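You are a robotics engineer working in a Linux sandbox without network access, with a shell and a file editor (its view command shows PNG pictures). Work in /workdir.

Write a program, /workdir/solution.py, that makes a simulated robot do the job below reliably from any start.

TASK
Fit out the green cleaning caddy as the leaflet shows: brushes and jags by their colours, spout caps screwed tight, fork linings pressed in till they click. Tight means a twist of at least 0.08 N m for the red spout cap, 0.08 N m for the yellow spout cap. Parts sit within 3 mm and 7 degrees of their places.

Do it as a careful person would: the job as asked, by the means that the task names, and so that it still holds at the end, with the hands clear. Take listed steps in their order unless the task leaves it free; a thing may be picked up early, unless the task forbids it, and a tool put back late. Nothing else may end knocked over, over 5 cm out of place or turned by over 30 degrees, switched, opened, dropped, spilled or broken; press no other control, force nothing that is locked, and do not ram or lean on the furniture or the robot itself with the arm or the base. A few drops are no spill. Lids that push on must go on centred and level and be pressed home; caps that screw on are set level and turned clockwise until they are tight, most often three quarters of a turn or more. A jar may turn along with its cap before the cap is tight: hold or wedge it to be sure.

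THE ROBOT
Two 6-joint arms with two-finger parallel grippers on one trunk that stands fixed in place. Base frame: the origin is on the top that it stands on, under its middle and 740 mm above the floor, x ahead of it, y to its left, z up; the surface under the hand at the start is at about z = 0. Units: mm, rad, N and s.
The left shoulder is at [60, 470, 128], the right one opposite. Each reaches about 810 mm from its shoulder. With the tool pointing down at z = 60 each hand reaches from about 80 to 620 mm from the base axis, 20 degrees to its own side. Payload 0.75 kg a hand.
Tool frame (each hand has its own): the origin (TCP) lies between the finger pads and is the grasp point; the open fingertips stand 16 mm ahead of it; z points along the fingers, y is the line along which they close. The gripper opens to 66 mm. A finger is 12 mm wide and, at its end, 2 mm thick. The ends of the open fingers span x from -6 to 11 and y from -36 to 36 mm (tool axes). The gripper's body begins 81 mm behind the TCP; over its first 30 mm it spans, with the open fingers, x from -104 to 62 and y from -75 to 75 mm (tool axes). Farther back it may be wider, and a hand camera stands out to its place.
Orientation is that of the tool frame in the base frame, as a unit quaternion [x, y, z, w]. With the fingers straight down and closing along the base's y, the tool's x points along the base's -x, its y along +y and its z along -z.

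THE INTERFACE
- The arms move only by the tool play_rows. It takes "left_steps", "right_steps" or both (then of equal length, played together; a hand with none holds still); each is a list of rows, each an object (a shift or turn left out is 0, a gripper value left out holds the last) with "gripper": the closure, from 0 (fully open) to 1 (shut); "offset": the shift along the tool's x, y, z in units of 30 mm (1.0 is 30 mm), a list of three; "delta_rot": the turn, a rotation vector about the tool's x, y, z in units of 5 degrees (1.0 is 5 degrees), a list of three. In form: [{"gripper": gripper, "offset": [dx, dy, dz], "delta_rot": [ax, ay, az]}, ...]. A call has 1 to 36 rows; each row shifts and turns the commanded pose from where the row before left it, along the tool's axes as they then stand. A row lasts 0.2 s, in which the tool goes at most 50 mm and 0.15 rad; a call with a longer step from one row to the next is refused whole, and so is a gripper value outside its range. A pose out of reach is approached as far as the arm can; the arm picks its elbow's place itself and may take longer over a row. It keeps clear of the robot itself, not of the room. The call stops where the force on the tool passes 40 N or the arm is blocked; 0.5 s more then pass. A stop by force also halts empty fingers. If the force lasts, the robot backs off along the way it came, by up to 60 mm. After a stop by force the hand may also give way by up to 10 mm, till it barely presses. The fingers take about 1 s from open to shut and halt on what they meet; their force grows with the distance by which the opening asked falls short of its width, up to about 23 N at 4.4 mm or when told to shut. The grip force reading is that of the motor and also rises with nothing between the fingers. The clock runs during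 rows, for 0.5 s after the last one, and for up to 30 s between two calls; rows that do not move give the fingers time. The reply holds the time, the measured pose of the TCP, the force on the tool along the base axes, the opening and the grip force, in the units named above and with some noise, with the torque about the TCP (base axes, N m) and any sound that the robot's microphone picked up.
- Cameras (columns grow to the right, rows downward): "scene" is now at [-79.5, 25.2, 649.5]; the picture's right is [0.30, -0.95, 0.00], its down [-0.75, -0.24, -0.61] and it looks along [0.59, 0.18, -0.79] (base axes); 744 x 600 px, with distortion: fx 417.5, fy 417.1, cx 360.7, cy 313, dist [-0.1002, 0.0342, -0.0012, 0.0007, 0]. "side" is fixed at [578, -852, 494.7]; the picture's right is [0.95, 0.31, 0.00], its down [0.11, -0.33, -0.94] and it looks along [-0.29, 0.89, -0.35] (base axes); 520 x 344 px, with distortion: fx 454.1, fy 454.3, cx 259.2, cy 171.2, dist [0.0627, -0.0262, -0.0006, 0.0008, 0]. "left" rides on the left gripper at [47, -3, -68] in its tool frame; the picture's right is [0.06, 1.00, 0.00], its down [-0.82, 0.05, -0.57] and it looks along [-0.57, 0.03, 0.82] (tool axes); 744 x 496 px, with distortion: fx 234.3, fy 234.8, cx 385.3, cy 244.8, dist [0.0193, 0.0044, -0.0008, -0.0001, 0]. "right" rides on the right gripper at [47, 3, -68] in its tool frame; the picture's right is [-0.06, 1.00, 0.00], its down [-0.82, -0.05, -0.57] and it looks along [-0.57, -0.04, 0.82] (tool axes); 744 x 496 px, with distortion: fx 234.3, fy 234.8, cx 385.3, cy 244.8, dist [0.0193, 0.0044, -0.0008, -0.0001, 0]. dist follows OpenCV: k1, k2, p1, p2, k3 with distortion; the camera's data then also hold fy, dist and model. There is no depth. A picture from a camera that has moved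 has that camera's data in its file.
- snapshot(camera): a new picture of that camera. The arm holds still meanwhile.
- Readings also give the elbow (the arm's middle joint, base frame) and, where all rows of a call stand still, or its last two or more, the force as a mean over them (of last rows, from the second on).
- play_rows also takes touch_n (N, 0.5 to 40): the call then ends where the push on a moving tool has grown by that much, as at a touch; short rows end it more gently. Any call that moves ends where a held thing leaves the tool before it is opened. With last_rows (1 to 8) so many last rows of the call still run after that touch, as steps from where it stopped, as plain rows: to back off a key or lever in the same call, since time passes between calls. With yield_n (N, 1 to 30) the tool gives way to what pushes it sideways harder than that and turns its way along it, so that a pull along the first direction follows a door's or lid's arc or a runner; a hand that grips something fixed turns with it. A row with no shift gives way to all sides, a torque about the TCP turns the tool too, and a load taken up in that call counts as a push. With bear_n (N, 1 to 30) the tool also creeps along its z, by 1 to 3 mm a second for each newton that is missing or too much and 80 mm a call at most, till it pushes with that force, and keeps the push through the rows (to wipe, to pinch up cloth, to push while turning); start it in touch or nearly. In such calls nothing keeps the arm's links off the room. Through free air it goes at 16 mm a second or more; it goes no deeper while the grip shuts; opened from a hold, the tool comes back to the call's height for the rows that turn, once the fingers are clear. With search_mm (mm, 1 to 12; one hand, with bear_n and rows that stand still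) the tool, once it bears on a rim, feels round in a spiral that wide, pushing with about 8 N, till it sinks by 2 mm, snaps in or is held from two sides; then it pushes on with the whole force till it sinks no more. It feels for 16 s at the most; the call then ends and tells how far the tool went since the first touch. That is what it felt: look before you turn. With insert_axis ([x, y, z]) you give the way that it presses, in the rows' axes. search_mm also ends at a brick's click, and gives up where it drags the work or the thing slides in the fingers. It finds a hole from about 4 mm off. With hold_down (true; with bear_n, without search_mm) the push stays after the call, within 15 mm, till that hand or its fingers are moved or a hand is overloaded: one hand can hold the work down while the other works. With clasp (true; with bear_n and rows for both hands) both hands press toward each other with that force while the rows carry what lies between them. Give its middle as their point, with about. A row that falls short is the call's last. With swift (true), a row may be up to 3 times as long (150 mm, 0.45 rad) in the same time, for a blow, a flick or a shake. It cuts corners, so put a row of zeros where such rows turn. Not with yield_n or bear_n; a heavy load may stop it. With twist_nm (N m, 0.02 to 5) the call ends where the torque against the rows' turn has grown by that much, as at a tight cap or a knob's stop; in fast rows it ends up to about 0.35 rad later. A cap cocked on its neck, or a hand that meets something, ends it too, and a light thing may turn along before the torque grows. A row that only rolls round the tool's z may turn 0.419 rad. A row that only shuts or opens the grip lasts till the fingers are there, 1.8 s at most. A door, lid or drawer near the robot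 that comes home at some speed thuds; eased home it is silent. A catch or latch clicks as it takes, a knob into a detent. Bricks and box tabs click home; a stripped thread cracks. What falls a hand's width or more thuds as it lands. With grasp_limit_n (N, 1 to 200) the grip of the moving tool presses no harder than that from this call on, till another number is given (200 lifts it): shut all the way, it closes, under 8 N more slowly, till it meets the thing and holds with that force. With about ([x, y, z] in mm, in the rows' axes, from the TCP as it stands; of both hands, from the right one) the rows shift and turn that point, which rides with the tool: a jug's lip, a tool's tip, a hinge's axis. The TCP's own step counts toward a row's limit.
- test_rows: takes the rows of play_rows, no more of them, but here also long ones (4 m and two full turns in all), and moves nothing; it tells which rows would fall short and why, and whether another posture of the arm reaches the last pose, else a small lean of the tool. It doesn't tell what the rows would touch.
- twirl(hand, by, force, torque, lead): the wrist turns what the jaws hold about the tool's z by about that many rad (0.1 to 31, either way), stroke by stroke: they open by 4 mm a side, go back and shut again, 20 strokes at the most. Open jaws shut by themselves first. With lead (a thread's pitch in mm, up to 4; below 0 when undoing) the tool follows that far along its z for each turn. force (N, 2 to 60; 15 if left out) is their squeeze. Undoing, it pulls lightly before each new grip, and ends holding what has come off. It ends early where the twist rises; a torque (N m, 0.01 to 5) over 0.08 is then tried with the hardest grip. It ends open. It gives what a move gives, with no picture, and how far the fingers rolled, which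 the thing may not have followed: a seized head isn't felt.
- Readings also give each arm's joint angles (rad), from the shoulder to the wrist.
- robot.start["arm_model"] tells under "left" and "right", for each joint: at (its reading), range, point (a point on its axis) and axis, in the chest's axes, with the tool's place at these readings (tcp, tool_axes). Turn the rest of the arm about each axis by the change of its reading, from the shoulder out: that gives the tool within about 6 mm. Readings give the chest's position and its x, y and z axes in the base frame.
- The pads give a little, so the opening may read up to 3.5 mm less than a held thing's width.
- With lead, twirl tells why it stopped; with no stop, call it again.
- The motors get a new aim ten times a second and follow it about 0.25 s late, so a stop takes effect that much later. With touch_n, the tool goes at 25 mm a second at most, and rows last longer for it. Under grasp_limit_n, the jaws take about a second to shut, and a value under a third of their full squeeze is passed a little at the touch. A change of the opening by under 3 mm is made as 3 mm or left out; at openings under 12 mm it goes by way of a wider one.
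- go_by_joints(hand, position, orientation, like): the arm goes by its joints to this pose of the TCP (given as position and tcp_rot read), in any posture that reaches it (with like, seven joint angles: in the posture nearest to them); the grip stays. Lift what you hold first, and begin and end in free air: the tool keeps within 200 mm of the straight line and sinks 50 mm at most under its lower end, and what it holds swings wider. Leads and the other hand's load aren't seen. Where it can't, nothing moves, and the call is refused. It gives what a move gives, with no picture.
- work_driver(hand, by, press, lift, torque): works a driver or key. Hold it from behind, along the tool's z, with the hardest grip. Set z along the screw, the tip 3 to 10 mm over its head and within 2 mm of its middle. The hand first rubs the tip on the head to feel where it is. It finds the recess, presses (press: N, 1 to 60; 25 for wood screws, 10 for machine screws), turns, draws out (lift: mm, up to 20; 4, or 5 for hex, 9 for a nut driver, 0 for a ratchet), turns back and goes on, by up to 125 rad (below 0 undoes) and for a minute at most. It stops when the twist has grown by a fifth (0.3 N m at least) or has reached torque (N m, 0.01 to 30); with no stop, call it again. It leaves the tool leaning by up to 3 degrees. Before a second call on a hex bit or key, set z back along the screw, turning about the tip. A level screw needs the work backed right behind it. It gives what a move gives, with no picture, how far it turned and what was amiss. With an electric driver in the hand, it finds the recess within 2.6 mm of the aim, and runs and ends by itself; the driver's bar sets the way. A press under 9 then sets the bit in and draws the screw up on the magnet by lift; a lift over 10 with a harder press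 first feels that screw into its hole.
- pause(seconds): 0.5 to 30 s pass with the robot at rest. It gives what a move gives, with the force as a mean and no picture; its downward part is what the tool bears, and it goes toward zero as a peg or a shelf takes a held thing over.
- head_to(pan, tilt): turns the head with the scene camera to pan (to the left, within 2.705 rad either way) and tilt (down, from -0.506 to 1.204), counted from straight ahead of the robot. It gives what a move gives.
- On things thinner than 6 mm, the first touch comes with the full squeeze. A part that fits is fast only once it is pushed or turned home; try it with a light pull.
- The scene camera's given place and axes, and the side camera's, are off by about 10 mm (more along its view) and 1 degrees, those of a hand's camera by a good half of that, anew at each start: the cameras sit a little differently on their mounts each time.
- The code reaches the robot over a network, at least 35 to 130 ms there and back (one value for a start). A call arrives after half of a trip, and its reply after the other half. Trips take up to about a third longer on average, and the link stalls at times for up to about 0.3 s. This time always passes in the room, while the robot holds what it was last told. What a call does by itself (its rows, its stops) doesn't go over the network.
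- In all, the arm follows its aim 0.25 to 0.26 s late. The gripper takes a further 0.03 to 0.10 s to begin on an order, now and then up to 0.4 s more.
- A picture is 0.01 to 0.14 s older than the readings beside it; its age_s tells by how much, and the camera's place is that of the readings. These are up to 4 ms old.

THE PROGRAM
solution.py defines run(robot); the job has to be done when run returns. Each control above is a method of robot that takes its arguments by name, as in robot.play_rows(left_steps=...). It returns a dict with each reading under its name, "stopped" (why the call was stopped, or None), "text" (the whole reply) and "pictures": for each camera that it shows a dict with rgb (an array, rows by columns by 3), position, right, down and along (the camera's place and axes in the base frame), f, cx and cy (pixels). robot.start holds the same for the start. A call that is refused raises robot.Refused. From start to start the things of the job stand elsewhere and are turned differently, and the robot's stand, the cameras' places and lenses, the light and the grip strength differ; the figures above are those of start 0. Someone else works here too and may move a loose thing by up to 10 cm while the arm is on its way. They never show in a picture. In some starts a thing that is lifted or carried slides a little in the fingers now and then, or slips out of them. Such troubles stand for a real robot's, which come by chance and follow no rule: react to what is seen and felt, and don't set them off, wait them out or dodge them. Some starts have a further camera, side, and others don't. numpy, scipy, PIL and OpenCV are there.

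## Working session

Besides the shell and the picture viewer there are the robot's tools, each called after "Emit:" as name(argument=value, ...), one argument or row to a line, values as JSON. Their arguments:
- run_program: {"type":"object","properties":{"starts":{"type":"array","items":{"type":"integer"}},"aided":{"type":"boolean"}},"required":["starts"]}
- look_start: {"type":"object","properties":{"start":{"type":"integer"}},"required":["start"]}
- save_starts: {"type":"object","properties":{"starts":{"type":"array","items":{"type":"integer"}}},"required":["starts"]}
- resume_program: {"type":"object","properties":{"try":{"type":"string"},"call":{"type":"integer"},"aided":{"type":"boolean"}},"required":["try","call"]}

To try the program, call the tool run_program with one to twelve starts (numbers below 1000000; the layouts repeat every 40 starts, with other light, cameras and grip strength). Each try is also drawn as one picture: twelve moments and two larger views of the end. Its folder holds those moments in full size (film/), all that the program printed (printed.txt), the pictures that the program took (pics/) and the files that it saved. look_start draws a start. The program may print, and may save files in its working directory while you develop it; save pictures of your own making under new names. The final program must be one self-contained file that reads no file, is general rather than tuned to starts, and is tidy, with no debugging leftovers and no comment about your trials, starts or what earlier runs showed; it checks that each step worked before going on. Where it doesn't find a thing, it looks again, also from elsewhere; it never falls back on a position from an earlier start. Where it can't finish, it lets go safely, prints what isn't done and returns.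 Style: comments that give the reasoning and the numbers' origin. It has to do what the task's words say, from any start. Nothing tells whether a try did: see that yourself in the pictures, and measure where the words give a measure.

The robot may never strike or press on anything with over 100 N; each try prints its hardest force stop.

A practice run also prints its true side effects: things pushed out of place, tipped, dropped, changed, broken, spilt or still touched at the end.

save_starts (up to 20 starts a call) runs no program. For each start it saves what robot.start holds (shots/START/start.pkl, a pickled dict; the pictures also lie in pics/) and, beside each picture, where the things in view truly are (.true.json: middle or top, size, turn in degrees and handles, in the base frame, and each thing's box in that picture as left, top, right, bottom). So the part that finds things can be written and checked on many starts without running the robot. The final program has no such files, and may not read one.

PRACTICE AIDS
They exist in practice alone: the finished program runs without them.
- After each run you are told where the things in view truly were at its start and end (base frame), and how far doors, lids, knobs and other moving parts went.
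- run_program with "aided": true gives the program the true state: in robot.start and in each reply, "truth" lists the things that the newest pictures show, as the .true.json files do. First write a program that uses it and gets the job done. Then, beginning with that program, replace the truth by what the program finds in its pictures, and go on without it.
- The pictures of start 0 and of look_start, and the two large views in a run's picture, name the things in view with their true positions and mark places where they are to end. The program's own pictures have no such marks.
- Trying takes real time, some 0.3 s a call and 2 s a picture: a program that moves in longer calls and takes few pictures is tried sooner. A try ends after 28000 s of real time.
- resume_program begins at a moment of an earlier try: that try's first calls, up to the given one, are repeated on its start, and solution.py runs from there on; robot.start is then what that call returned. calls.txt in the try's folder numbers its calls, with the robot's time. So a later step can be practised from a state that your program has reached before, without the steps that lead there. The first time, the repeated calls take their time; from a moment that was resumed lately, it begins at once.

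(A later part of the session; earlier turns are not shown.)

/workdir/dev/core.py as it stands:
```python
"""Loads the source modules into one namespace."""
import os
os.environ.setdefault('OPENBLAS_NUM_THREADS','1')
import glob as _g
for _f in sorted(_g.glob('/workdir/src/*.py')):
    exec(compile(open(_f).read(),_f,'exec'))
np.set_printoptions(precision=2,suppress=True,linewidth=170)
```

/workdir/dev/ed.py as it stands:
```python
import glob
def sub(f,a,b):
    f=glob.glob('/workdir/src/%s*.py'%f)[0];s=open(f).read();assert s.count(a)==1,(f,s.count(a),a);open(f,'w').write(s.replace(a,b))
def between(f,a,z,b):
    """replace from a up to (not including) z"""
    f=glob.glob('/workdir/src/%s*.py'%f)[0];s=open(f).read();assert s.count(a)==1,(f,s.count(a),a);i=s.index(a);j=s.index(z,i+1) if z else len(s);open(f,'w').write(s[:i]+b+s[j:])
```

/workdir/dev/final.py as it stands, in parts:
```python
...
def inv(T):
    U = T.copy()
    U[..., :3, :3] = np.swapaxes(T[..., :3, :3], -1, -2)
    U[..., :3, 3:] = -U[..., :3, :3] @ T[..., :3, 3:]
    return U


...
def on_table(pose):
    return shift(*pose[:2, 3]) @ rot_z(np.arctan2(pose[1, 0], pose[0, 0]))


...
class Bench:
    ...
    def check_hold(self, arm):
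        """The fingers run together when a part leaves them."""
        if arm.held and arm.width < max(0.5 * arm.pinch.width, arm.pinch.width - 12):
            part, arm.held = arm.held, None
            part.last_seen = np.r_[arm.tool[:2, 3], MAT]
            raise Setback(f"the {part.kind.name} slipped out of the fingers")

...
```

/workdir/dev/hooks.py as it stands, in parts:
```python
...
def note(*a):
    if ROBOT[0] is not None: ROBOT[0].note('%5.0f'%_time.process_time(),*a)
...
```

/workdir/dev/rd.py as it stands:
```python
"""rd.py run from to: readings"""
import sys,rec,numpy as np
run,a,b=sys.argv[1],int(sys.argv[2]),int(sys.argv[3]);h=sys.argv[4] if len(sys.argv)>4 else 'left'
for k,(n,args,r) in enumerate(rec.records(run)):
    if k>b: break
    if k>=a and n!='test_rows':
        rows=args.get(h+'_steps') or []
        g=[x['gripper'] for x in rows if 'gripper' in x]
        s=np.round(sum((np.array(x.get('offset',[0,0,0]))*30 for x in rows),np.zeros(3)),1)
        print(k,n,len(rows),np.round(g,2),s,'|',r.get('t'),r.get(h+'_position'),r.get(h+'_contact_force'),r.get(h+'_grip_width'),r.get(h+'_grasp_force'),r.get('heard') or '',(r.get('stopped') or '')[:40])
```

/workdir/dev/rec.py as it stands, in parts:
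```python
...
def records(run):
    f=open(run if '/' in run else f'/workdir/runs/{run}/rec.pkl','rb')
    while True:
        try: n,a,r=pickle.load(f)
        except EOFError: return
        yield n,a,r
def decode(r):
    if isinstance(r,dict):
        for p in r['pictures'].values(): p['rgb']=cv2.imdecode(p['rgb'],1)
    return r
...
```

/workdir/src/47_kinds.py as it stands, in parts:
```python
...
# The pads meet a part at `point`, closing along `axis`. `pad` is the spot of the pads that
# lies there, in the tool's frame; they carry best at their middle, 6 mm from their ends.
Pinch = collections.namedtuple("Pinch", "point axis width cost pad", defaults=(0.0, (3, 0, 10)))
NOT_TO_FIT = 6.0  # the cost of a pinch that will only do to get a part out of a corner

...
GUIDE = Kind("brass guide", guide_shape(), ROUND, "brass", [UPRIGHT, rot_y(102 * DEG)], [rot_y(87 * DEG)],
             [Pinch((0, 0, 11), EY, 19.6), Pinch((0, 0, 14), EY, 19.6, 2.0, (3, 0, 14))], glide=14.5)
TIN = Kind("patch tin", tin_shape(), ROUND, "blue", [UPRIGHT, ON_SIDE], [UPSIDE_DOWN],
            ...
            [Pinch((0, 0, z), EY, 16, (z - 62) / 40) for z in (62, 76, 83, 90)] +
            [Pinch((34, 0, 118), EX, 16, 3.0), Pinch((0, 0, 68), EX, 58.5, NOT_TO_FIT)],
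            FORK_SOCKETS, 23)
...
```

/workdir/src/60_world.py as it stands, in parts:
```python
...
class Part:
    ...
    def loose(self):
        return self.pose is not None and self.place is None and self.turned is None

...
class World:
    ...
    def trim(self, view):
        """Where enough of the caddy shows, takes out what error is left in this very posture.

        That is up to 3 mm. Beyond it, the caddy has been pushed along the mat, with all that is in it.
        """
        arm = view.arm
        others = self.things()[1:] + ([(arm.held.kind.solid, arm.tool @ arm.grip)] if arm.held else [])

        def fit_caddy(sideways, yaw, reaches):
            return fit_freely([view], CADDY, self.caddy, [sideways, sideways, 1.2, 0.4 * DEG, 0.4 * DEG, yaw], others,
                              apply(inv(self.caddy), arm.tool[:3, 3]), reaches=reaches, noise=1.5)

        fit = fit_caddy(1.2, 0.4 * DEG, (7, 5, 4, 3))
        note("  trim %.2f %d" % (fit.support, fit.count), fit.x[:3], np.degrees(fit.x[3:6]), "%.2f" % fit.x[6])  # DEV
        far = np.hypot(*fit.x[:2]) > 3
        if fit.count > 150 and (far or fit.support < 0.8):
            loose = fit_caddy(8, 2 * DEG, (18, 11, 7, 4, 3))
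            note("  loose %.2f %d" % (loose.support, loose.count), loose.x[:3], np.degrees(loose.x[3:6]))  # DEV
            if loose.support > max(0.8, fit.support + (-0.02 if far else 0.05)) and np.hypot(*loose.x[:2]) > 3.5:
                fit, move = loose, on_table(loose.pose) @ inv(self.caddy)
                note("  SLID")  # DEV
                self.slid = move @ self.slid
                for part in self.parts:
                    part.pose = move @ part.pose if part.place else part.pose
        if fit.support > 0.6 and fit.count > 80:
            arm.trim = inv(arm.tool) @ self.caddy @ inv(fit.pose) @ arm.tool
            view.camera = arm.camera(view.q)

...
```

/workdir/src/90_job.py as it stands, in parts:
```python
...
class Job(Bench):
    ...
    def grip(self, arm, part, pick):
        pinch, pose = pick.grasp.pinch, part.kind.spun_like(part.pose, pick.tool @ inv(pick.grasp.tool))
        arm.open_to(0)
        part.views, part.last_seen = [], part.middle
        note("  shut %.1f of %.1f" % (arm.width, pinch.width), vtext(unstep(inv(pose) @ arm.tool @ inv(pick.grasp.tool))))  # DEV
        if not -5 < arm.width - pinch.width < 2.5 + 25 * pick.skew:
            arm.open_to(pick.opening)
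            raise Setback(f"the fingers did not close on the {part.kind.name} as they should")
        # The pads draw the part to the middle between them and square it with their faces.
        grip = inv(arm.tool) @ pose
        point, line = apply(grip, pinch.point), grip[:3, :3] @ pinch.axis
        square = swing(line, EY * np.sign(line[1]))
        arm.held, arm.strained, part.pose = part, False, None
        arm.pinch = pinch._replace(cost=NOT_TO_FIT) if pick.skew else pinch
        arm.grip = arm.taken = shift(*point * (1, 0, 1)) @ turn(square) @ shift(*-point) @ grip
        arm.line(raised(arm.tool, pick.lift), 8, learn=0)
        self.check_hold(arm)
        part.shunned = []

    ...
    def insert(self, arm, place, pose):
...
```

```bash
cd /workdir/dev; python3 - <<'E'
from ed import *
sub('47','Pinch((0, 0, 68), EX, 58.5, NOT_TO_FIT)','Pinch((0, 0, 70), EX, 61, NOT_TO_FIT)')
E
python3 q1.py 2>&1 | head -12;  python3 p6.py drop 150 fork; grep -n "brass guide" ../runs/023_start112/log.txt | grep SETBACK; cat f.sh
```

```text
(340.6,519.6,20.0 t90.0 a18 y109.0) err -0.4,-1.4,0.0 t90
024_start48 95 picks [1, 1, 1, 0, 1, 0, 0, 0, 1, 0]
 parking 190 156 [np.int64(41), np.int64(35)] togoal 27
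    75 (0, 0, 70) left 5.3 26.9325908322186 [-0.    0.97  0.26]
    75 (0, 0, 70) left 5.3 26.9325908322186 [-0.    0.97  0.26]
(34, 0, 118) [-0.82 -0.27 -0.5 ] [ 0.47  0.16 -0.87] post inf ground -8.6 things -8.0 back -3.3
(34, 0, 118) [-0.67 -0.22 -0.71] [ 0.67  0.22 -0.71] post inf ground -0.1 things -9.0 back -28.0
(34, 0, 118) [-0.47 -0.16 -0.87] [ 0.82  0.27 -0.5 ] post inf ground 0.1 things -10.1 back -12.7
(34, 0, 118) [-0.25 -0.08 -0.97] [ 0.92  0.3  -0.26] post 0.0 ground 0.8 things -10.8 back -1.3
(34, 0, 118) [-0.25 -0.08 -0.97] [-0.92 -0.3   0.26] post 0.0 ground 0.9 things -3.4 back -17.1
(34, 0, 118) [-0.47 -0.16 -0.87] [-0.82 -0.27  0.5 ] post 0.0 ground 0.3 things -9.1 back -1.4
(34, 0, 118) [-0.67 -0.22 -0.71] [-0.67 -0.22  0.71] post 0.0 ground 0.2 things -13.3 back -4.2
fork no pick 2/150 [145   1   1   0   1] 0.0s each [(-180, -196, 240, 'z0.0', 'g30'), (-175, 49, 140, 'z0.0', 'g30')]
88: 137  182.1    26 SETBACK the fingers did not close on the brass guide as they should
99: 152  203.9    30 SETBACK the fingers did not close on the brass guide as they should
110: 168  226.0    33 SETBACK the fingers did not close on the brass guide as they should
129: 189  259.5    39 SETBACK the fingers did not close on the brass guide as they should
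#!/bin/sh
# f.sh 022_start95 from to [exclude]
awk -v a=$2 -v b=$3 '$1>=a && $1<=b' /workdir/runs/$1/log.txt | grep -v "${4:-trim\|    try}" | sed -E 's/^ *([0-9]+) +[0-9.]+ +([0-9]+ )? */\1 /' | cut -c1-${W:-140}
```

```bash
cd /workdir/dev; awk '/===== brass guide/,/===== patch tin/' ../runs/023_start112/log.txt | grep -v "feel\|trim" | cut -c1-160 | head -90
```

```text
 106  136.9    20 ===== brass guide
 106  136.9    22 pick brass guide left 8.4 (509.2,-47.7,25.5 t46.7 a-5 y-6.0) (0, 0, 14) 28.6 skew0
 110  145.7    23   confirm brass guide 0.90 (518.0,-48.8,14.8 t6.0 a-5 y11.3) lean err -0.0,1.2,-0.2 t0
 110  145.7    23   together 3 0.82 (517.9,-48.7,14.6 t6.1 a-6 y7.9) lean err -0.1,1.3,-0.4 t0
 110  145.7    23 pick brass guide right 9.3 (514.4,-48.6,27.5 t24.8 a29 y22.8) (0, 0, 14) 41.6 skew0
 116  155.0    23   confirm brass guide 0.81 (519.0,-49.7,12.5 t8.7 a20 y13.7) lean err 1.0,0.3,-2.5 t0
 116  155.0    23   together 3 0.71 (519.2,-50.0,14.1 t19.9 a3 y28.3) lean err 1.2,0.0,-0.9 t0
 116  155.0    24 pick brass guide right 9.0 (515.0,-49.7,27.1 t25.7 a21 y14.1) (0, 0, 14) 28.6 skew0
 119  157.8    24   confirm brass guide 0.77 (519.2,-49.6,10.8 t24.7 a5 y48.3) lean err 1.2,0.4,-4.2 t0
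 119  157.8    24   together 3 0.72 (518.3,-49.8,15.2 t20.0 a11 y42.7) lean err 0.3,0.2,0.2 t0
 119  157.8    25 pick brass guide right 9.2 (512.9,-51.8,27.4 t12.3 a56 y-151.7) (0, 0, 14) 41.6 skew0
 123  166.4    25   confirm brass guide 0.79 (518.1,-50.0,15.3 t0.3 a139 y-2.0) err 0.1,0.0,0.3 t0
 123  166.4    25   together 3 0.78 (518.1,-50.0,15.8 t0.4 a55 y-2.4) err 0.1,0.0,0.8 t0
 123  166.4    26 pick brass guide right 8.6 (511.5,-50.9,27.6 t14.6 a26 y-152.4) (0, 0, 14) 28.6 skew0
 126  169.4    26   confirm brass guide 0.83 (518.2,-49.9,15.2 t0.3 a57 y-2.5) err 0.2,0.1,0.2 t0
 126  169.4    26   together 3 0.80 (518.2,-49.9,15.7 t0.3 a80 y-3.0) err 0.2,0.1,0.7 t0
 126  169.4    26 pick brass guide right 8.5 (511.6,-50.8,27.5 t14.8 a26 y-152.9) (0, 0, 14) 28.6 skew0
 131  176.1    26   at part [-0.5 0.3 -0.4 | 0.2 0.3 -0.0]
 132  176.1    26   confirm brass guide 0.77 (518.4,-49.7,15.6 t0.6 a171 y-7.5) err 0.4,0.3,0.6 t0
 132  176.1    26   together 3 0.81 (518.4,-49.7,15.7 t0.3 a159 y-16.5) err 0.4,0.3,0.7 t0
 132  176.1    26   shifted [0.1 -0.1 0.1 | -0.0 0.4 -0.0]
 134  178.4    26   shut 10.1 of 19.6 [-0.6 1.1 0.5 | -0.0 -0.2 -0.1]
 137  182.1    26 SETBACK the fingers did not close on the brass guide as they should
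 137  182.1    29 pick brass guide right 9.6 (513.2,-48.7,28.3 t30.3 a13 y13.5) (0, 0, 14) 28.6 skew0
 140  190.9    29   confirm brass guide 0.82 (518.8,-49.6,15.2 t0.7 a45 y-25.6) err -0.2,0.4,0.2 t0
 140  190.9    30 pick brass guide right 8.6 (513.7,-47.9,27.9 t29.4 a3 y4.4) (0, 0, 14) 28.6 skew0
 145  197.1    30   at part [-2.1 1.2 -0.4 | -0.0 -0.2 0.0]
 146  197.1    30   confirm brass guide 0.84 (519.1,-49.5,14.7 t1.1 a-3 y-25.7) err 0.1,0.5,-0.3 t0
 146  197.1    30   together 2 0.86 (518.8,-49.5,14.9 t1.6 a7 y-19.6) err -0.2,0.5,-0.1 t0
 146  197.1    30   shifted [-0.1 0.0 0.4 | -0.4 1.0 0.2]
 149  200.5    30   shut 10.8 of 19.6 [1.1 0.2 3.5 | -0.3 -1.1 -0.2]
 152  203.9    30 SETBACK the fingers did not close on the brass guide as they should
 152  203.9    32 pick brass guide right 9.9 (514.6,-52.9,26.7 t14.0 a60 y-124.6) (0, 0, 14) 41.6 skew0
 156  212.4    33   confirm brass guide 0.79 (519.2,-49.2,15.3 t0.2 a29 y-19.0) err 0.2,-0.2,0.3 t0
 156  212.4    33 pick brass guide right 8.8 (514.8,-52.6,27.1 t14.8 a56 y-124.0) (0, 0, 14) 41.6 skew0
 161  218.8    33   at part [-0.2 0.7 -0.8 | -0.1 -0.1 0.1]
 162  218.8    33   confirm brass guide 0.73 (519.4,-49.0,15.6 t0.5 a-128 y-36.0) err 0.4,-0.0,0.6 t0
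 162  218.8    33   together 2 0.79 (519.4,-49.0,15.7 t0.3 a-127 y-45.8) err 0.4,-0.0,0.7 t0
 162  218.8    33   shifted [0.2 0.0 -0.3 | -0.1 0.5 -0.0]
 165  222.3    33   shut 10.8 of 19.6 [-0.9 0.6 2.4 | -0.0 -0.2 0.2]
 168  226.0    33 SETBACK the fingers did not close on the brass guide as they should
 168  226.0    36 pick brass guide right 9.8 (518.1,-47.7,28.9 t15.3 a59 y59.2) (0, 0, 14) 41.6 skew0
 171  235.0    36   confirm brass guide 0.81 (519.0,-49.3,15.1 t0.6 a63 y-40.0) err 0.0,-0.3,0.1 t0
 171  235.0    37 pick brass guide right 9.8 (508.7,-48.0,24.8 t29.7 a4 y-175.0) (0, 0, 14) 28.6 skew0
 175  241.4    37   confirm brass guide 0.82 (518.2,-48.6,15.2 t1.4 a28 y-47.4) err -0.8,0.4,0.2 t0
 175  241.4    37   together 2 0.82 (518.2,-48.6,15.3 t1.4 a38 y-51.6) err -0.8,0.4,0.3 t0
 175  241.4    38 pick brass guide right 10.1 (517.4,-47.1,28.6 t13.8 a71 y68.4) (0, 0, 14) 41.6 skew0
 179  248.0    38   confirm brass guide 0.78 (518.5,-49.8,15.2 t1.5 a61 y-47.7) err 0.5,0.2,0.2 t0
 179  248.0    38   together 3 0.78 (518.5,-49.8,15.2 t1.8 a57 y-45.8) err 0.5,0.2,0.2 t0
 179  248.0    38 pick brass guide right 9.4 (517.7,-48.2,28.5 t13.3 a76 y74.3) (0, 0, 14) 41.6 skew0
 184  254.5    38   at part [1.3 -0.5 -0.6 | -0.1 0.2 -0.1]
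 185  254.5    39   confirm brass guide 0.72 (518.7,-49.6,15.4 t1.1 a75 y-34.2) err -0.3,-0.6,0.4 t0
 185  254.5    39   together 3 0.79 (518.7,-49.5,15.4 t1.3 a61 y-37.8) err -0.3,-0.5,0.4 t0
 185  254.5    39   shifted [-0.3 -0.0 -0.1 | 0.2 -0.5 -0.1]
 186  255.9    39   shut 10.8 of 19.6 [0.2 1.9 0.1 | 0.4 0.4 0.0]
 189  259.5    39 SETBACK the fingers did not close on the brass guide as they should
 189  259.5    41 pick brass guide right 10.3 (517.1,-53.8,27.2 t13.8 a84 y-97.8) (0, 0, 14) 41.6 skew0
 192  268.0    41   confirm brass guide 0.77 (516.6,-47.9,15.2 t0.1 a-64 y-38.2) err -0.4,0.1,0.2 t0
 192  268.0    42 pick brass guide left 10.7 (508.1,-44.8,26.3 t44.9 a-8 y-8.1) (0, 0, 14) 28.6 skew0
 197  276.4    42   confirm brass guide 0.86 (518.1,-46.6,15.1 t1.0 a-6 y-39.1) err 1.1,1.4,0.1 t0
 197  276.4    42   together 2 0.81 (516.4,-46.5,15.6 t0.8 a-70 y-55.4) err -0.6,1.5,0.6 t0
 197  276.4    42 pick brass guide left 9.1 (508.0,-43.2,26.7 t44.6 a-9 y-10.4) (0, 0, 14) 28.6 skew0
 202  282.6    42   at part [-0.5 0.3 0.4 | -0.0 0.0 0.1]
 203  282.6    42   confirm brass guide 0.86 (517.0,-46.7,14.9 t0.3 a-120 y-58.2) err -0.0,1.3,-0.1 t0
 203  282.6    42   together 3 0.82 (516.8,-46.7,14.9 t0.7 a-109 y-56.1) err -0.2,1.3,-0.1 t0
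 203  282.6    42   shifted [0.3 -0.1 0.8 | 0.0 -0.5 -0.0]
 206  285.8    42   shut 17.5 of 19.6 [-0.1 0.0 -0.2 | -0.1 0.6 0.1]
 208  287.4    42 carry True (351.1,236.9,42.0 t0.0 a0 y75.0) (349.1,229.6,67.9 t44.4 a75 y75.0)
 211  293.0    43   grip 0.81 0.90 [-0.5 -0.2 0.3 | -0.0 1.0 0.1] [-0.4 -0.1 0.2 | -0.2 6.1 0.6]
 228  311.8    43   down True [0.3 -2.5 0.5 | 0.1 -0.4 -0.0] [ 1.8 -1.3  2.1]
 230  313.6    43   released [-0.0 -0.0 -0.1 | -0.0 0.0 -0.0]
 233  315.6    43   inspect 0.84 [-0.3 -1.2 0.4 | -0.6 0.3 -9.2] (351.8,233.9,57.4 t0.6 a61 y65.2) err -0.2,-1.1,0.4 t0
 233  315.6    43 ===== patch tin
```

```bash
cd /workdir/dev; grep -h " mount " ../runs/023_start112/log.txt ../runs/023_start107/log.txt; python3 rd.py 023_start112 128 138 | cut -c1-200; Z=2.5 N=2 PW=1500 python3 g3.py 023112:132,146,162,203; cat g3.py
```

```text
   7    6.0     2 mount 0.95 [-3.2   4.19 -1.61  0.   -0.    0.  ]
  27   32.4     3 mount 0.95 [ 1.91 -2.22  7.91 -0.01 -0.01 -0.  ]
   7    5.8     1 mount 0.97 [-2.95 -0.95 -5.48 -0.   -0.   -0.  ]
  27   31.3     3 mount 0.95 [ 3.03  2.    0.17  0.01 -0.01  0.  ]
129 play_rows 0 [] [0. 0. 0.] | 174.1 [299.7, 403.7, 271.5] [0.5, 0.0, 0.3] 28.7 0.0  
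131 play_rows 0 [] [0. 0. 0.] | 176.1 [299.7, 403.8, 271.5] [1.0, -0.1, 0.8] 28.7 0.1  
132 snapshot 0 [] [0. 0. 0.] | None None None None None  
133 play_rows 0 [] [0. 0. 0.] | 177.3 [299.6, 403.8, 271.5] [1.2, 0.0, 0.4] 28.7 0.1  
134 play_rows 0 [] [0. 0. 0.] | 178.4 [299.6, 403.8, 271.5] [0.7, 0.4, 0.8] 28.7 0.0  
135 play_rows 0 [] [0. 0. 0.] | 180.0 [299.7, 403.7, 271.6] [0.7, -0.2, -0.5] 28.7 0.0  
137 play_rows 0 [] [0. 0. 0.] | 182.1 [299.7, 403.7, 271.7] [1.0, 0.4, 0.7] 28.7 0.1  
"""usage: g3.py 0171:192 ... overlay of all known parts; optional goal overlay"""
from vw import *
ims=[];L=[];z=float(os.environ.get('Z',1));n=int(os.environ.get('N',2));W=int(os.environ.get('PW',1200))
for a in sys.argv[1:]:
    run,ks=a.split(':');ks=list(map(int,ks.split(',')));run=run[:3]+'_start'+run[3:]
    have=[d['k'] for d in states(run)];ks=[max(h for h in have if h<=k) for k in ks]
    for v in views(run,lambda d:d['k'] in ks):
        o=[Outline(v,KINDS[v.held].solid,v.tool@v.grip)] if v.held else []
        o+=[Outline(v,KINDS[nm].solid,P,[t for t in others(v) if t[1] is not P],150) for nm,P,pl in v.parts if P is not None]
        w,h=W/n/z,W/1.5/n/z;cy=248 if z<1 else 190
        ims.append(draw(v,outlines=o,f=z,crop=(372-w/2,cy-h/2,372+w/2,cy+h/2),g=.55));L.append('%s %d'%(run[:3]+run[9:],v.k))
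mont(ims,n,'a',L)
```

View /workdir/pics/a.png

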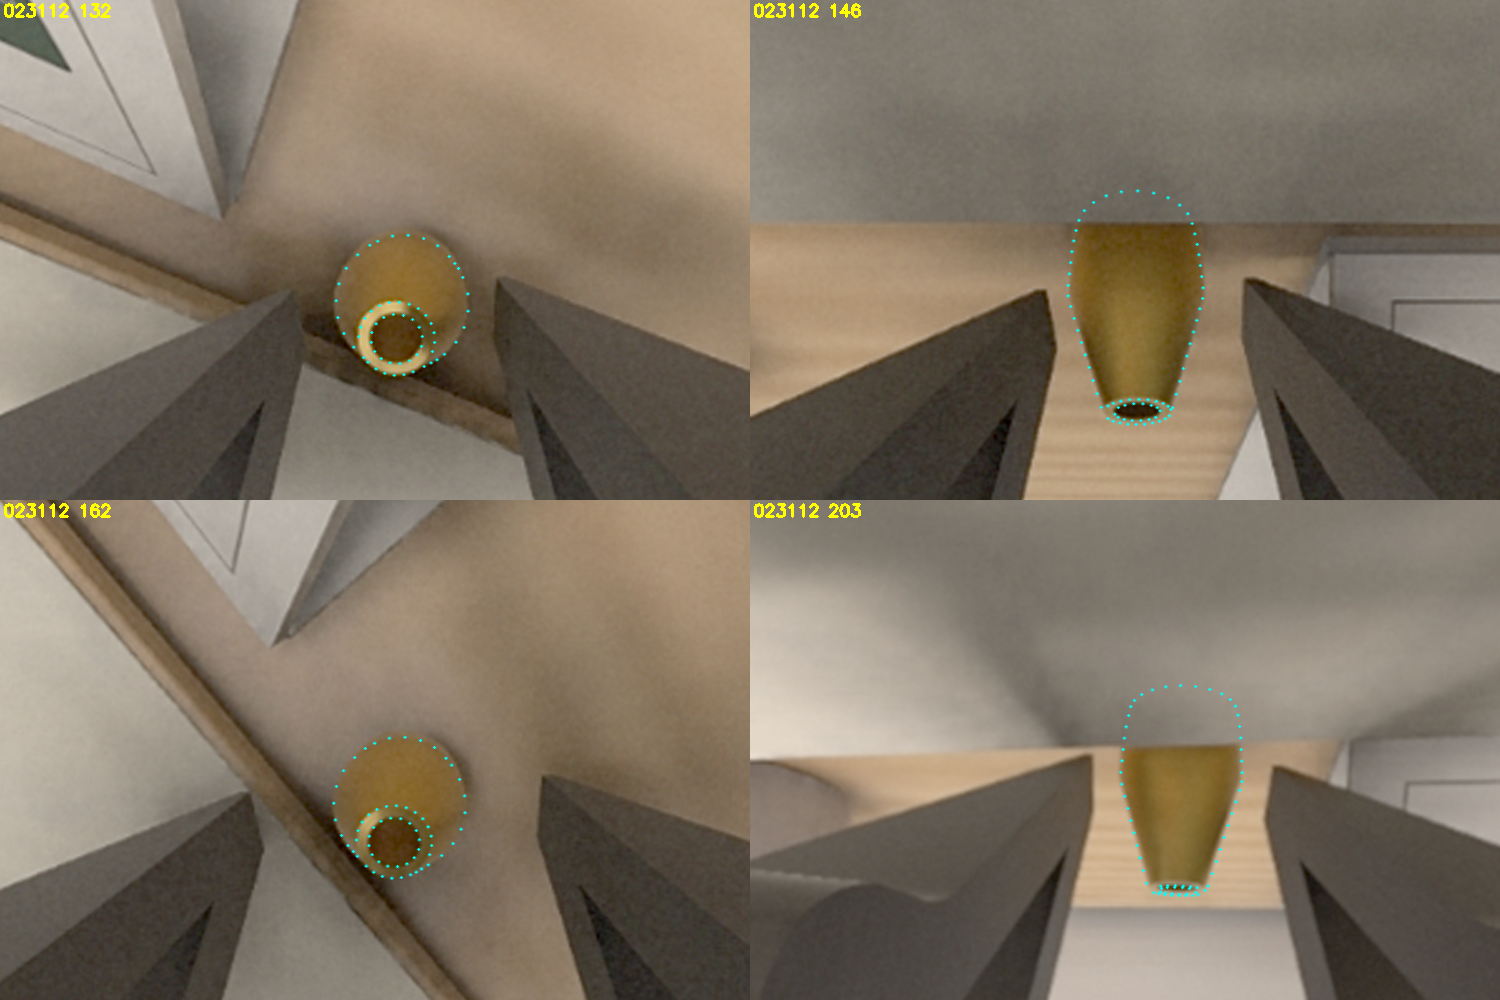

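```bash
cd /workdir/dev; cat > q3.py <<'E'
import rec,sys
run=sys.argv[1];ks=set(map(int,sys.argv[2].split(',')))
for k,(n,a,r) in enumerate(rec.records(run)):
    if k in ks:
        r=rec.decode(r);h='right' if 'right_steps' in a else 'left'
        print(k,n,str(a)[:90],r.get('t'),[r.get(h+'_'+x) for x in('position','contact_force','grip_width','grasp_force')],r.get('heard'),r.get('stopped'))
E
python3 q3.py 023_start112 131,133,134,135,148,149,150,164,165,166,185,186,187,205,206;  awk '/===== brass guide/,/===== patch tin/' ../runs/023_start107/log.txt | grep "pick\|shut\|SETB" | cut -c1-160; grep -h -B1 "shut .* of 19.6" ../runs/02[0-3]*/log.txt | grep -o "shut [0-9.]*" | awk '{print $2}' | sort -n | tr '\n' ' '
```

```text
131 play_rows {'right_steps': [{'offset': [-0.02060947910511762, -0.007504458165918019, -0.0669025573757 176.1 [[509.8, -51.8, 28.0], [-1.0, -1.5, 5.1], 29.0, 0.1] None None
133 play_rows {'right_steps': [{'offset': [0.10926231318315066, 0.03626720397774079, -0.0862123485703634 177.3 [[510.4, -50.9, 28.1], [-4.9, -4.6, 0.4], 29.0, 0.0] None None
134 play_rows {'right_steps': [{'gripper': 1.0}]} 178.4 [[511.3, -52.0, 28.2], [-4.8, -3.9, -0.3], 10.1, 32.7] None None
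135 play_rows {'right_steps': [{'gripper': 0.5666666666666667}]} 180.0 [[511.1, -51.7, 26.8], [2.8, 3.0, 0.5], 28.3, 0.1] None None
148 play_rows {'right_steps': [{'offset': [0.09892524743042751, 0.006188498207112995, 0.2375034093020559 199.3 [[514.0, -46.8, 31.0], [-1.8, -2.8, 0.3], 28.3, 0.1] None None
149 play_rows {'right_steps': [{'gripper': 1.0}]} 200.5 [[514.5, -47.4, 32.3], [-2.7, -3.8, -0.9], 10.8, 32.9] None None
150 play_rows {'right_steps': [{'gripper': 0.5666666666666667}]} 201.8 [[514.9, -47.6, 32.5], [-1.5, -1.0, 0.4], 29.0, 0.1] None None
164 play_rows {'right_steps': [{'offset': [0.045326226423965936, -0.06268060265671996, -0.07203545940636 220.9 [[514.7, -53.2, 28.1], [0.7, -0.2, 0.8], 42.0, 0.1] None None
165 play_rows {'right_steps': [{'gripper': 1.0}]} 222.3 [[514.7, -52.9, 29.5], [-4.2, -4.1, -0.2], 10.8, 33.4] None None
166 play_rows {'right_steps': [{'gripper': 0.36969696969696964}]} 223.9 [[515.0, -53.1, 29.5], [-1.3, -0.9, -0.4], 41.6, 0.0] None None
185 snapshot {'camera': 'right'} None [None, None, None, None] None None
186 play_rows {'right_steps': [{'gripper': 1.0}]} 255.9 [[516.0, -47.0, 28.7], [-1.1, -0.8, 5.1], 10.8, 33.7] None None
187 play_rows {'right_steps': [{'gripper': 0.36969696969696964}]} 257.5 [[516.5, -47.4, 28.5], [2.9, 2.8, 1.8], 42.0, 0.1] None None
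205 play_rows {'left_steps': [{'offset': [-0.07509566136260067, -0.028947023518126967, -0.08294233336379 284.8 [[509.0, -45.7, 26.5], [-2.2, 3.4, 0.5], 28.7, 0.0] None None
206 play_rows {'left_steps': [{'gripper': 1.0}]} 285.8 [[509.0, -45.8, 26.5], [-0.9, 2.1, -0.2], 17.5, 33.5] None None
 108  129.1    23 pick brass guide left 12.1 (494.3,11.9,39.3 t18.2 a-93 y177.5) (0, 0, 14) 41.6 skew18
 112  136.2    25 pick brass guide left 11.1 (494.8,12.0,39.4 t17.5 a-88 y178.8) (0, 0, 14) 41.6 skew18
 121  147.0    25   shut 10.4 of 19.6 [-0.5 2.8 3.0 | 18.0 -1.0 0.1]
 124  150.2    25 SETBACK the fingers did not close on the brass guide as they should
 124  150.2    27 pick brass guide left 17.4 (494.7,13.5,40.0 t19.2 a-90 y164.2) (0, 0, 14) 49.6 skew28
 127  154.2    28 pick brass guide left 16.7 (494.4,11.7,39.2 t19.1 a-89 y164.5) (0, 0, 14) 49.6 skew28
 136  164.8    29   shut 10.4 of 19.6 [0.3 4.5 3.6 | 19.7 2.7 -0.2]
 139  168.2    29 SETBACK the fingers did not close on the brass guide as they should
 139  168.2    30 pick brass guide left 15.9 (495.4,11.4,40.2 t17.1 a-87 y174.8) (0, 0, 14) 41.6 skew18
 142  172.1    32 pick brass guide left 18.5 (493.2,9.8,39.3 t18.4 a-85 y168.8) (0, 0, 14) 49.6 skew28
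 145  175.8    34 pick brass guide left 19.1 (492.9,9.8,39.2 t18.8 a-89 y165.3) (0, 0, 14) 49.6 skew28
 154  186.4    34   shut 17.9 of 19.6 [-0.4 4.2 -1.7 | 20.0 3.4 0.0]
 173  213.3    36 pick brass guide left 1.6 (336.9,435.1,33.2 t2.4 a13 y-52.0) (0, 0, 11) 41.6 skew0
 177  222.3    37 pick brass guide left 0.3 (336.6,435.5,34.0 t1.4 a101 y-47.4) (0, 0, 11) 41.6 skew0
 185  230.4    37   shut 18.7 of 19.6 [0.8 0.6 -0.0 | 0.1 -0.7 -0.4]
10.1 10.3 10.4 10.4 10.8 10.8 10.8 17.5 17.5 17.5 17.6 17.6 17.6 17.7 17.7 17.7 17.7 17.7 17.7 17.8 17.8 17.8 17.8 17.9 17.9 17.9 18.2 18.2 18.3 18.3 18.6 18.6 18.6 18.6 18.6 18.7 18.7 18.7 18.7 18.8 18.8 18.8 18.9 18.9 18.9 18.9 18.9 18.9 18.9 19.0 19.0 19.0 19.0 19.0 19.1 
```

```bash
cd /workdir/dev; python3 - <<'E'
from ed import *
sub('47','''# lies there, in the tool's frame; they carry best at their middle, 6 mm from their ends.
Pinch = collections.namedtuple("Pinch", "point axis width cost pad", defaults=(0.0, (3, 0, 10)))''',
'''# lies there, in the tool's frame; they carry best at their middle, 6 mm from their ends.
# On a cone they may shut further than its `width`, by its `taper`.
Pinch = collections.namedtuple("Pinch", "point axis width cost pad taper", defaults=(0.0, (3, 0, 10), 0.0))''')
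sub('47','Pinch((0, 0, 14), EY, 19.6, 2.0, (3, 0, 14))]','Pinch((0, 0, 17), EY, 19.6, NOT_TO_FIT, (3, 0, 14), 6)]')
sub('90','if not -5 < arm.width - pinch.width <','if not -5 - pinch.taper < arm.width - pinch.width <')
sub('80','arm.width < max(0.5 * arm.pinch.width, arm.pinch.width - 12):','arm.width + arm.pinch.taper < max(0.5 * arm.pinch.width, arm.pinch.width - 12):')
E
python3 p6.py start 200 'brass guide'; python3 p6.py drop 200 'brass guide'; grep -B3 -A6 SLID ../runs/023*/log.txt | cut -c14-170 | head -60
```

```text
brass guide no pick 2/200 [198] 0.0s each [(257, -218, 290, 'z1.0', 'g25'), (251, -215, 290, 'z1.0', 'g20')]
brass guide no pick 13/200 [168   8   0   1   1   2   1   3   1   2] 0.1s each [(117, 346, 190, 'z-0.2', 'g10'), (111, -149, 240, 'z0.1', 'g12'), (-152, 364, 190, 'z0.1', 'g10'), (93, -51, 240, 'z-0.2', 'g2'), (120, 71, 290, 'z-0.2', 'g1'), (132, 270, 240, 'z-0.2', 'g7'), (20, 408, 140, 'z-0.2', 'g30'), (150, 386, 140, 'z-0.2', 'g30'), (123, 20, 190, 'z0.1', 'g1')]
tart107/log.txt- 313  374.4    46   at part [0.9 -0.8 -0.2 | -0.0 -0.1 -0.0]
tart107/log.txt- 314  374.4    46   trim 0.77 170 [-1.43 -2.18 -1.97] [ 0.64 -0.22 -0.03] -0.04
tart107/log.txt- 314  374.4    46   loose 0.85 174 [-1.94 -3.38 -2.84] [ 0.54 -0.53 -0.07]
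tart107/log.txt: 314  374.4    46   SLID
tart107/log.txt- 314  374.4    46   confirm yellow jag 0.75 (457.3,217.7,47.0 t1.1 a44 y-16.9) err 2.3,-0.3,0.0 t0
tart107/log.txt- 314  374.4    46   together 3 0.79 (457.1,217.9,47.0 t0.9 a120 y-13.2) err 2.1,-0.1,0.0 t0
tart107/log.txt- 314  374.4    46   shifted [-1.7 0.8 -0.1 | 0.6 -0.7 -0.0]
tart107/log.txt- 316  376.8    46   shut 8.1 of 9.0 [0.8 -0.3 0.8 | 0.5 0.3 -0.1]
tart107/log.txt- 318  378.5    46 carry True (267.7,265.1,47.5 t0.3 a-159 y60.2) (269.5,268.5,80.3 t0.2 a-37 y60.2)
tart107/log.txt- 321  383.0    47   trim 0.85 192 [1.38 0.84 0.88] [ 0.43 -0.03  0.05] -0.03

tart107/log.txt- 525  627.6    60   released [0.0 0.3 0.9 | 0.0 -0.0 0.0]
tart107/log.txt- 528  629.6    60   trim 0.85 229 [-1.06  3.48 -1.92] [ 0.33 -0.24 -0.3 ] -0.17
tart107/log.txt- 528  629.6    60   loose 0.85 228 [-1.25  3.61 -1.86] [ 0.3  -0.34 -0.28]
tart107/log.txt: 528  629.6    60   SLID
tart107/log.txt- 528  629.6    60   inspect 0.61 [-2.8 0.3 0.1 | -1.5 2.3 2.0] (344.9,153.0,61.0 t2.8 a34 y91.6) err -4.1,2.0,0.0 t0
tart107/log.txt- 528  629.6    60 ===== oil bottle
tart107/log.txt- 528  629.6    61 pick oil bottle left 0.7 (441.6,-1.2,73.2 t14.7 a-50 y-49.5) (0, 0, 49.724999999999994) 56.0 skew0
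tart107/log.txt- 532  637.3    61   trim 0.81 42 [-0.3  0.7 -0.3] [0.06 0.14 0.01] -0.03
tart107/log.txt- 532  637.3    61   confirm oil bottle 0.82 (435.3,-1.3,51.0 t0.8 a-95 y40.5) err 0.3,-0.3,-1.0 t0
tart107/log.txt- 532  637.3    61   together 3 0.86 (434.8,-1.2,51.6 t0.5 a-11 y40.3) err -0.2,-0.2,-0.4 t0

tart107/log.txt- 855 1167.3    74   released [-0.2 -0.0 -0.1 | 0.0 -0.0 -0.0]
tart107/log.txt- 858 1169.3    74   trim 0.78 246 [ 1.84 -0.57 -2.7 ] [ 0.12 -0.14  0.23] -0.40
tart107/log.txt- 858 1169.3    74   loose 0.88 304 [ 3.02 -2.25 -0.41] [-0.03  0.05  0.29]
tart107/log.txt: 858 1169.3    74   SLID
tart107/log.txt- 858 1169.3    74   inspect 0.90 [1.2 -0.1 -1.1 | 0.1 -0.4 -0.0] (310.8,27.0,89.0 t0.4 a-162 y-0.1) err 0.8,-0.0,-1.0 t0
tart107/log.txt- 858 1169.3    74 ===== left lining
tart107/log.txt- 858 1169.3    77 pick fork lining left 9.7 (340.2,524.3,34.4 t0.7 a17 y-178.5) (0, 0, 21) 66.0 skew0
tart107/log.txt- 862 1181.0    78   trim 0.84 45 [-0.81  0.62 -0.71] [ 0.31  0.15 -0.21] 0.01
tart107/log.txt- 862 1181.0    78   confirm fork lining 0.93 (337.7,524.8,23.7 t88.4 a-178 y113.7) err -0.3,0.8,-1.3 t90
tart107/log.txt- 862 1181.0    78   together 3 0.90 (337.7,524.8,23.9 t88.3 a-178 y117.8) err -0.3,0.8,-1.1 t90
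```

```bash
cd /workdir/dev; python3 - <<'E'
from ed import *
between('60','            if loose.support > max(0.8, fit.support','        if fit.support > 0.6 and fit.count > 80:',
'''            if loose.support > max(0.8, fit.support + (-0.02 if far else 0.05)):
                fit = loose
            if fit is loose and np.hypot(*fit.x[:2]) > 4.5:
                move = on_table(fit.pose) @ inv(self.caddy)
                note("  SLID")  # DEV
                self.slid = move @ self.slid
                for part in self.parts:
                    part.pose = move @ part.pose if part.place else part.pose
''')
sub('60','That is up to 3 mm. Beyond it,','That is up to 4 mm. Beyond it,')
E
sed -n '/def trim/,/def confirm/p' ../src/60_world.py; echo '{}' > only.json; echo '{}' > tests.json; cat build.py; python3 build.py /workdir/solution.py; python3 -m pyflakes /workdir/solution.py 2>&1 | head; python3 -c "
import sys; sys.path.insert(0,'/workdir'); import solution; print('ok')"; rm -rf /workdir/__pycache__
```

```text
    def trim(self, view):
        """Where enough of the caddy shows, takes out what error is left in this very posture.

        That is up to 4 mm. Beyond it, the caddy has been pushed along the mat, with all that is in it.
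        """
        arm = view.arm
        others = self.things()[1:] + ([(arm.held.kind.solid, arm.tool @ arm.grip)] if arm.held else [])

        def fit_caddy(sideways, yaw, reaches):
            return fit_freely([view], CADDY, self.caddy, [sideways, sideways, 1.2, 0.4 * DEG, 0.4 * DEG, yaw], others,
                              apply(inv(self.caddy), arm.tool[:3, 3]), reaches=reaches, noise=1.5)

        fit = fit_caddy(1.2, 0.4 * DEG, (7, 5, 4, 3))
        note("  trim %.2f %d" % (fit.support, fit.count), fit.x[:3], np.degrees(fit.x[3:6]), "%.2f" % fit.x[6])  # DEV
        far = np.hypot(*fit.x[:2]) > 3
        if fit.count > 150 and (far or fit.support < 0.8):
            loose = fit_caddy(8, 2 * DEG, (18, 11, 7, 4, 3))
            note("  loose %.2f %d" % (loose.support, loose.count), loose.x[:3], np.degrees(loose.x[3:6]))  # DEV
            if loose.support > max(0.8, fit.support + (-0.02 if far else 0.05)):
                fit = loose
            if fit is loose and np.hypot(*fit.x[:2]) > 4.5:
                move = on_table(fit.pose) @ inv(self.caddy)
                note("  SLID")  # DEV
                self.slid = move @ self.slid
                for part in self.parts:
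                    part.pose = move @ part.pose if part.place else part.pose
        if fit.support > 0.6 and fit.count > 80:
            arm.trim = inv(arm.tool) @ self.caddy @ inv(fit.pose) @ arm.tool
            view.camera = arm.camera(view.q)

    def confirm(self, part, view, close=False):
"""src/*.py -> one self-contained file"""
import glob,re,sys,ast
text='\n\n'.join(''.join(l for l in open(f) if not l.rstrip().endswith('# DEV')) for f in sorted(glob.glob('/workdir/src/*.py')))
text=text.replace('chosen_places(self.world.places)','self.world.places')
text=re.sub(r'\n{4,}','\n\n\n',text)
ast.parse(text)
out=sys.argv[1] if len(sys.argv)>1 else '/workdir/dev/final.py'
open(out,'w').write(text)
names=set(re.findall(r'(?:def|class) (\w+)',text))|set(re.findall(r'^([A-Z_]+)\b',text,re.M))|set(re.findall(r'self\.(\w+)',text))|set(re.findall(r'import (\w+)',text))
print(len(text.splitlines()),'lines; used once:',[n for n in sorted(names) if len(re.findall(r'\b%s\b'%n,text))<2])
print([w for w in('note(','truth','DEV','show(','vtext','pose_text','open(') if re.search(r'\b'+re.escape(w),text)])
2528 lines; used once: ['numpy']
[]
python3.13: No module named pyflakes
ok
```

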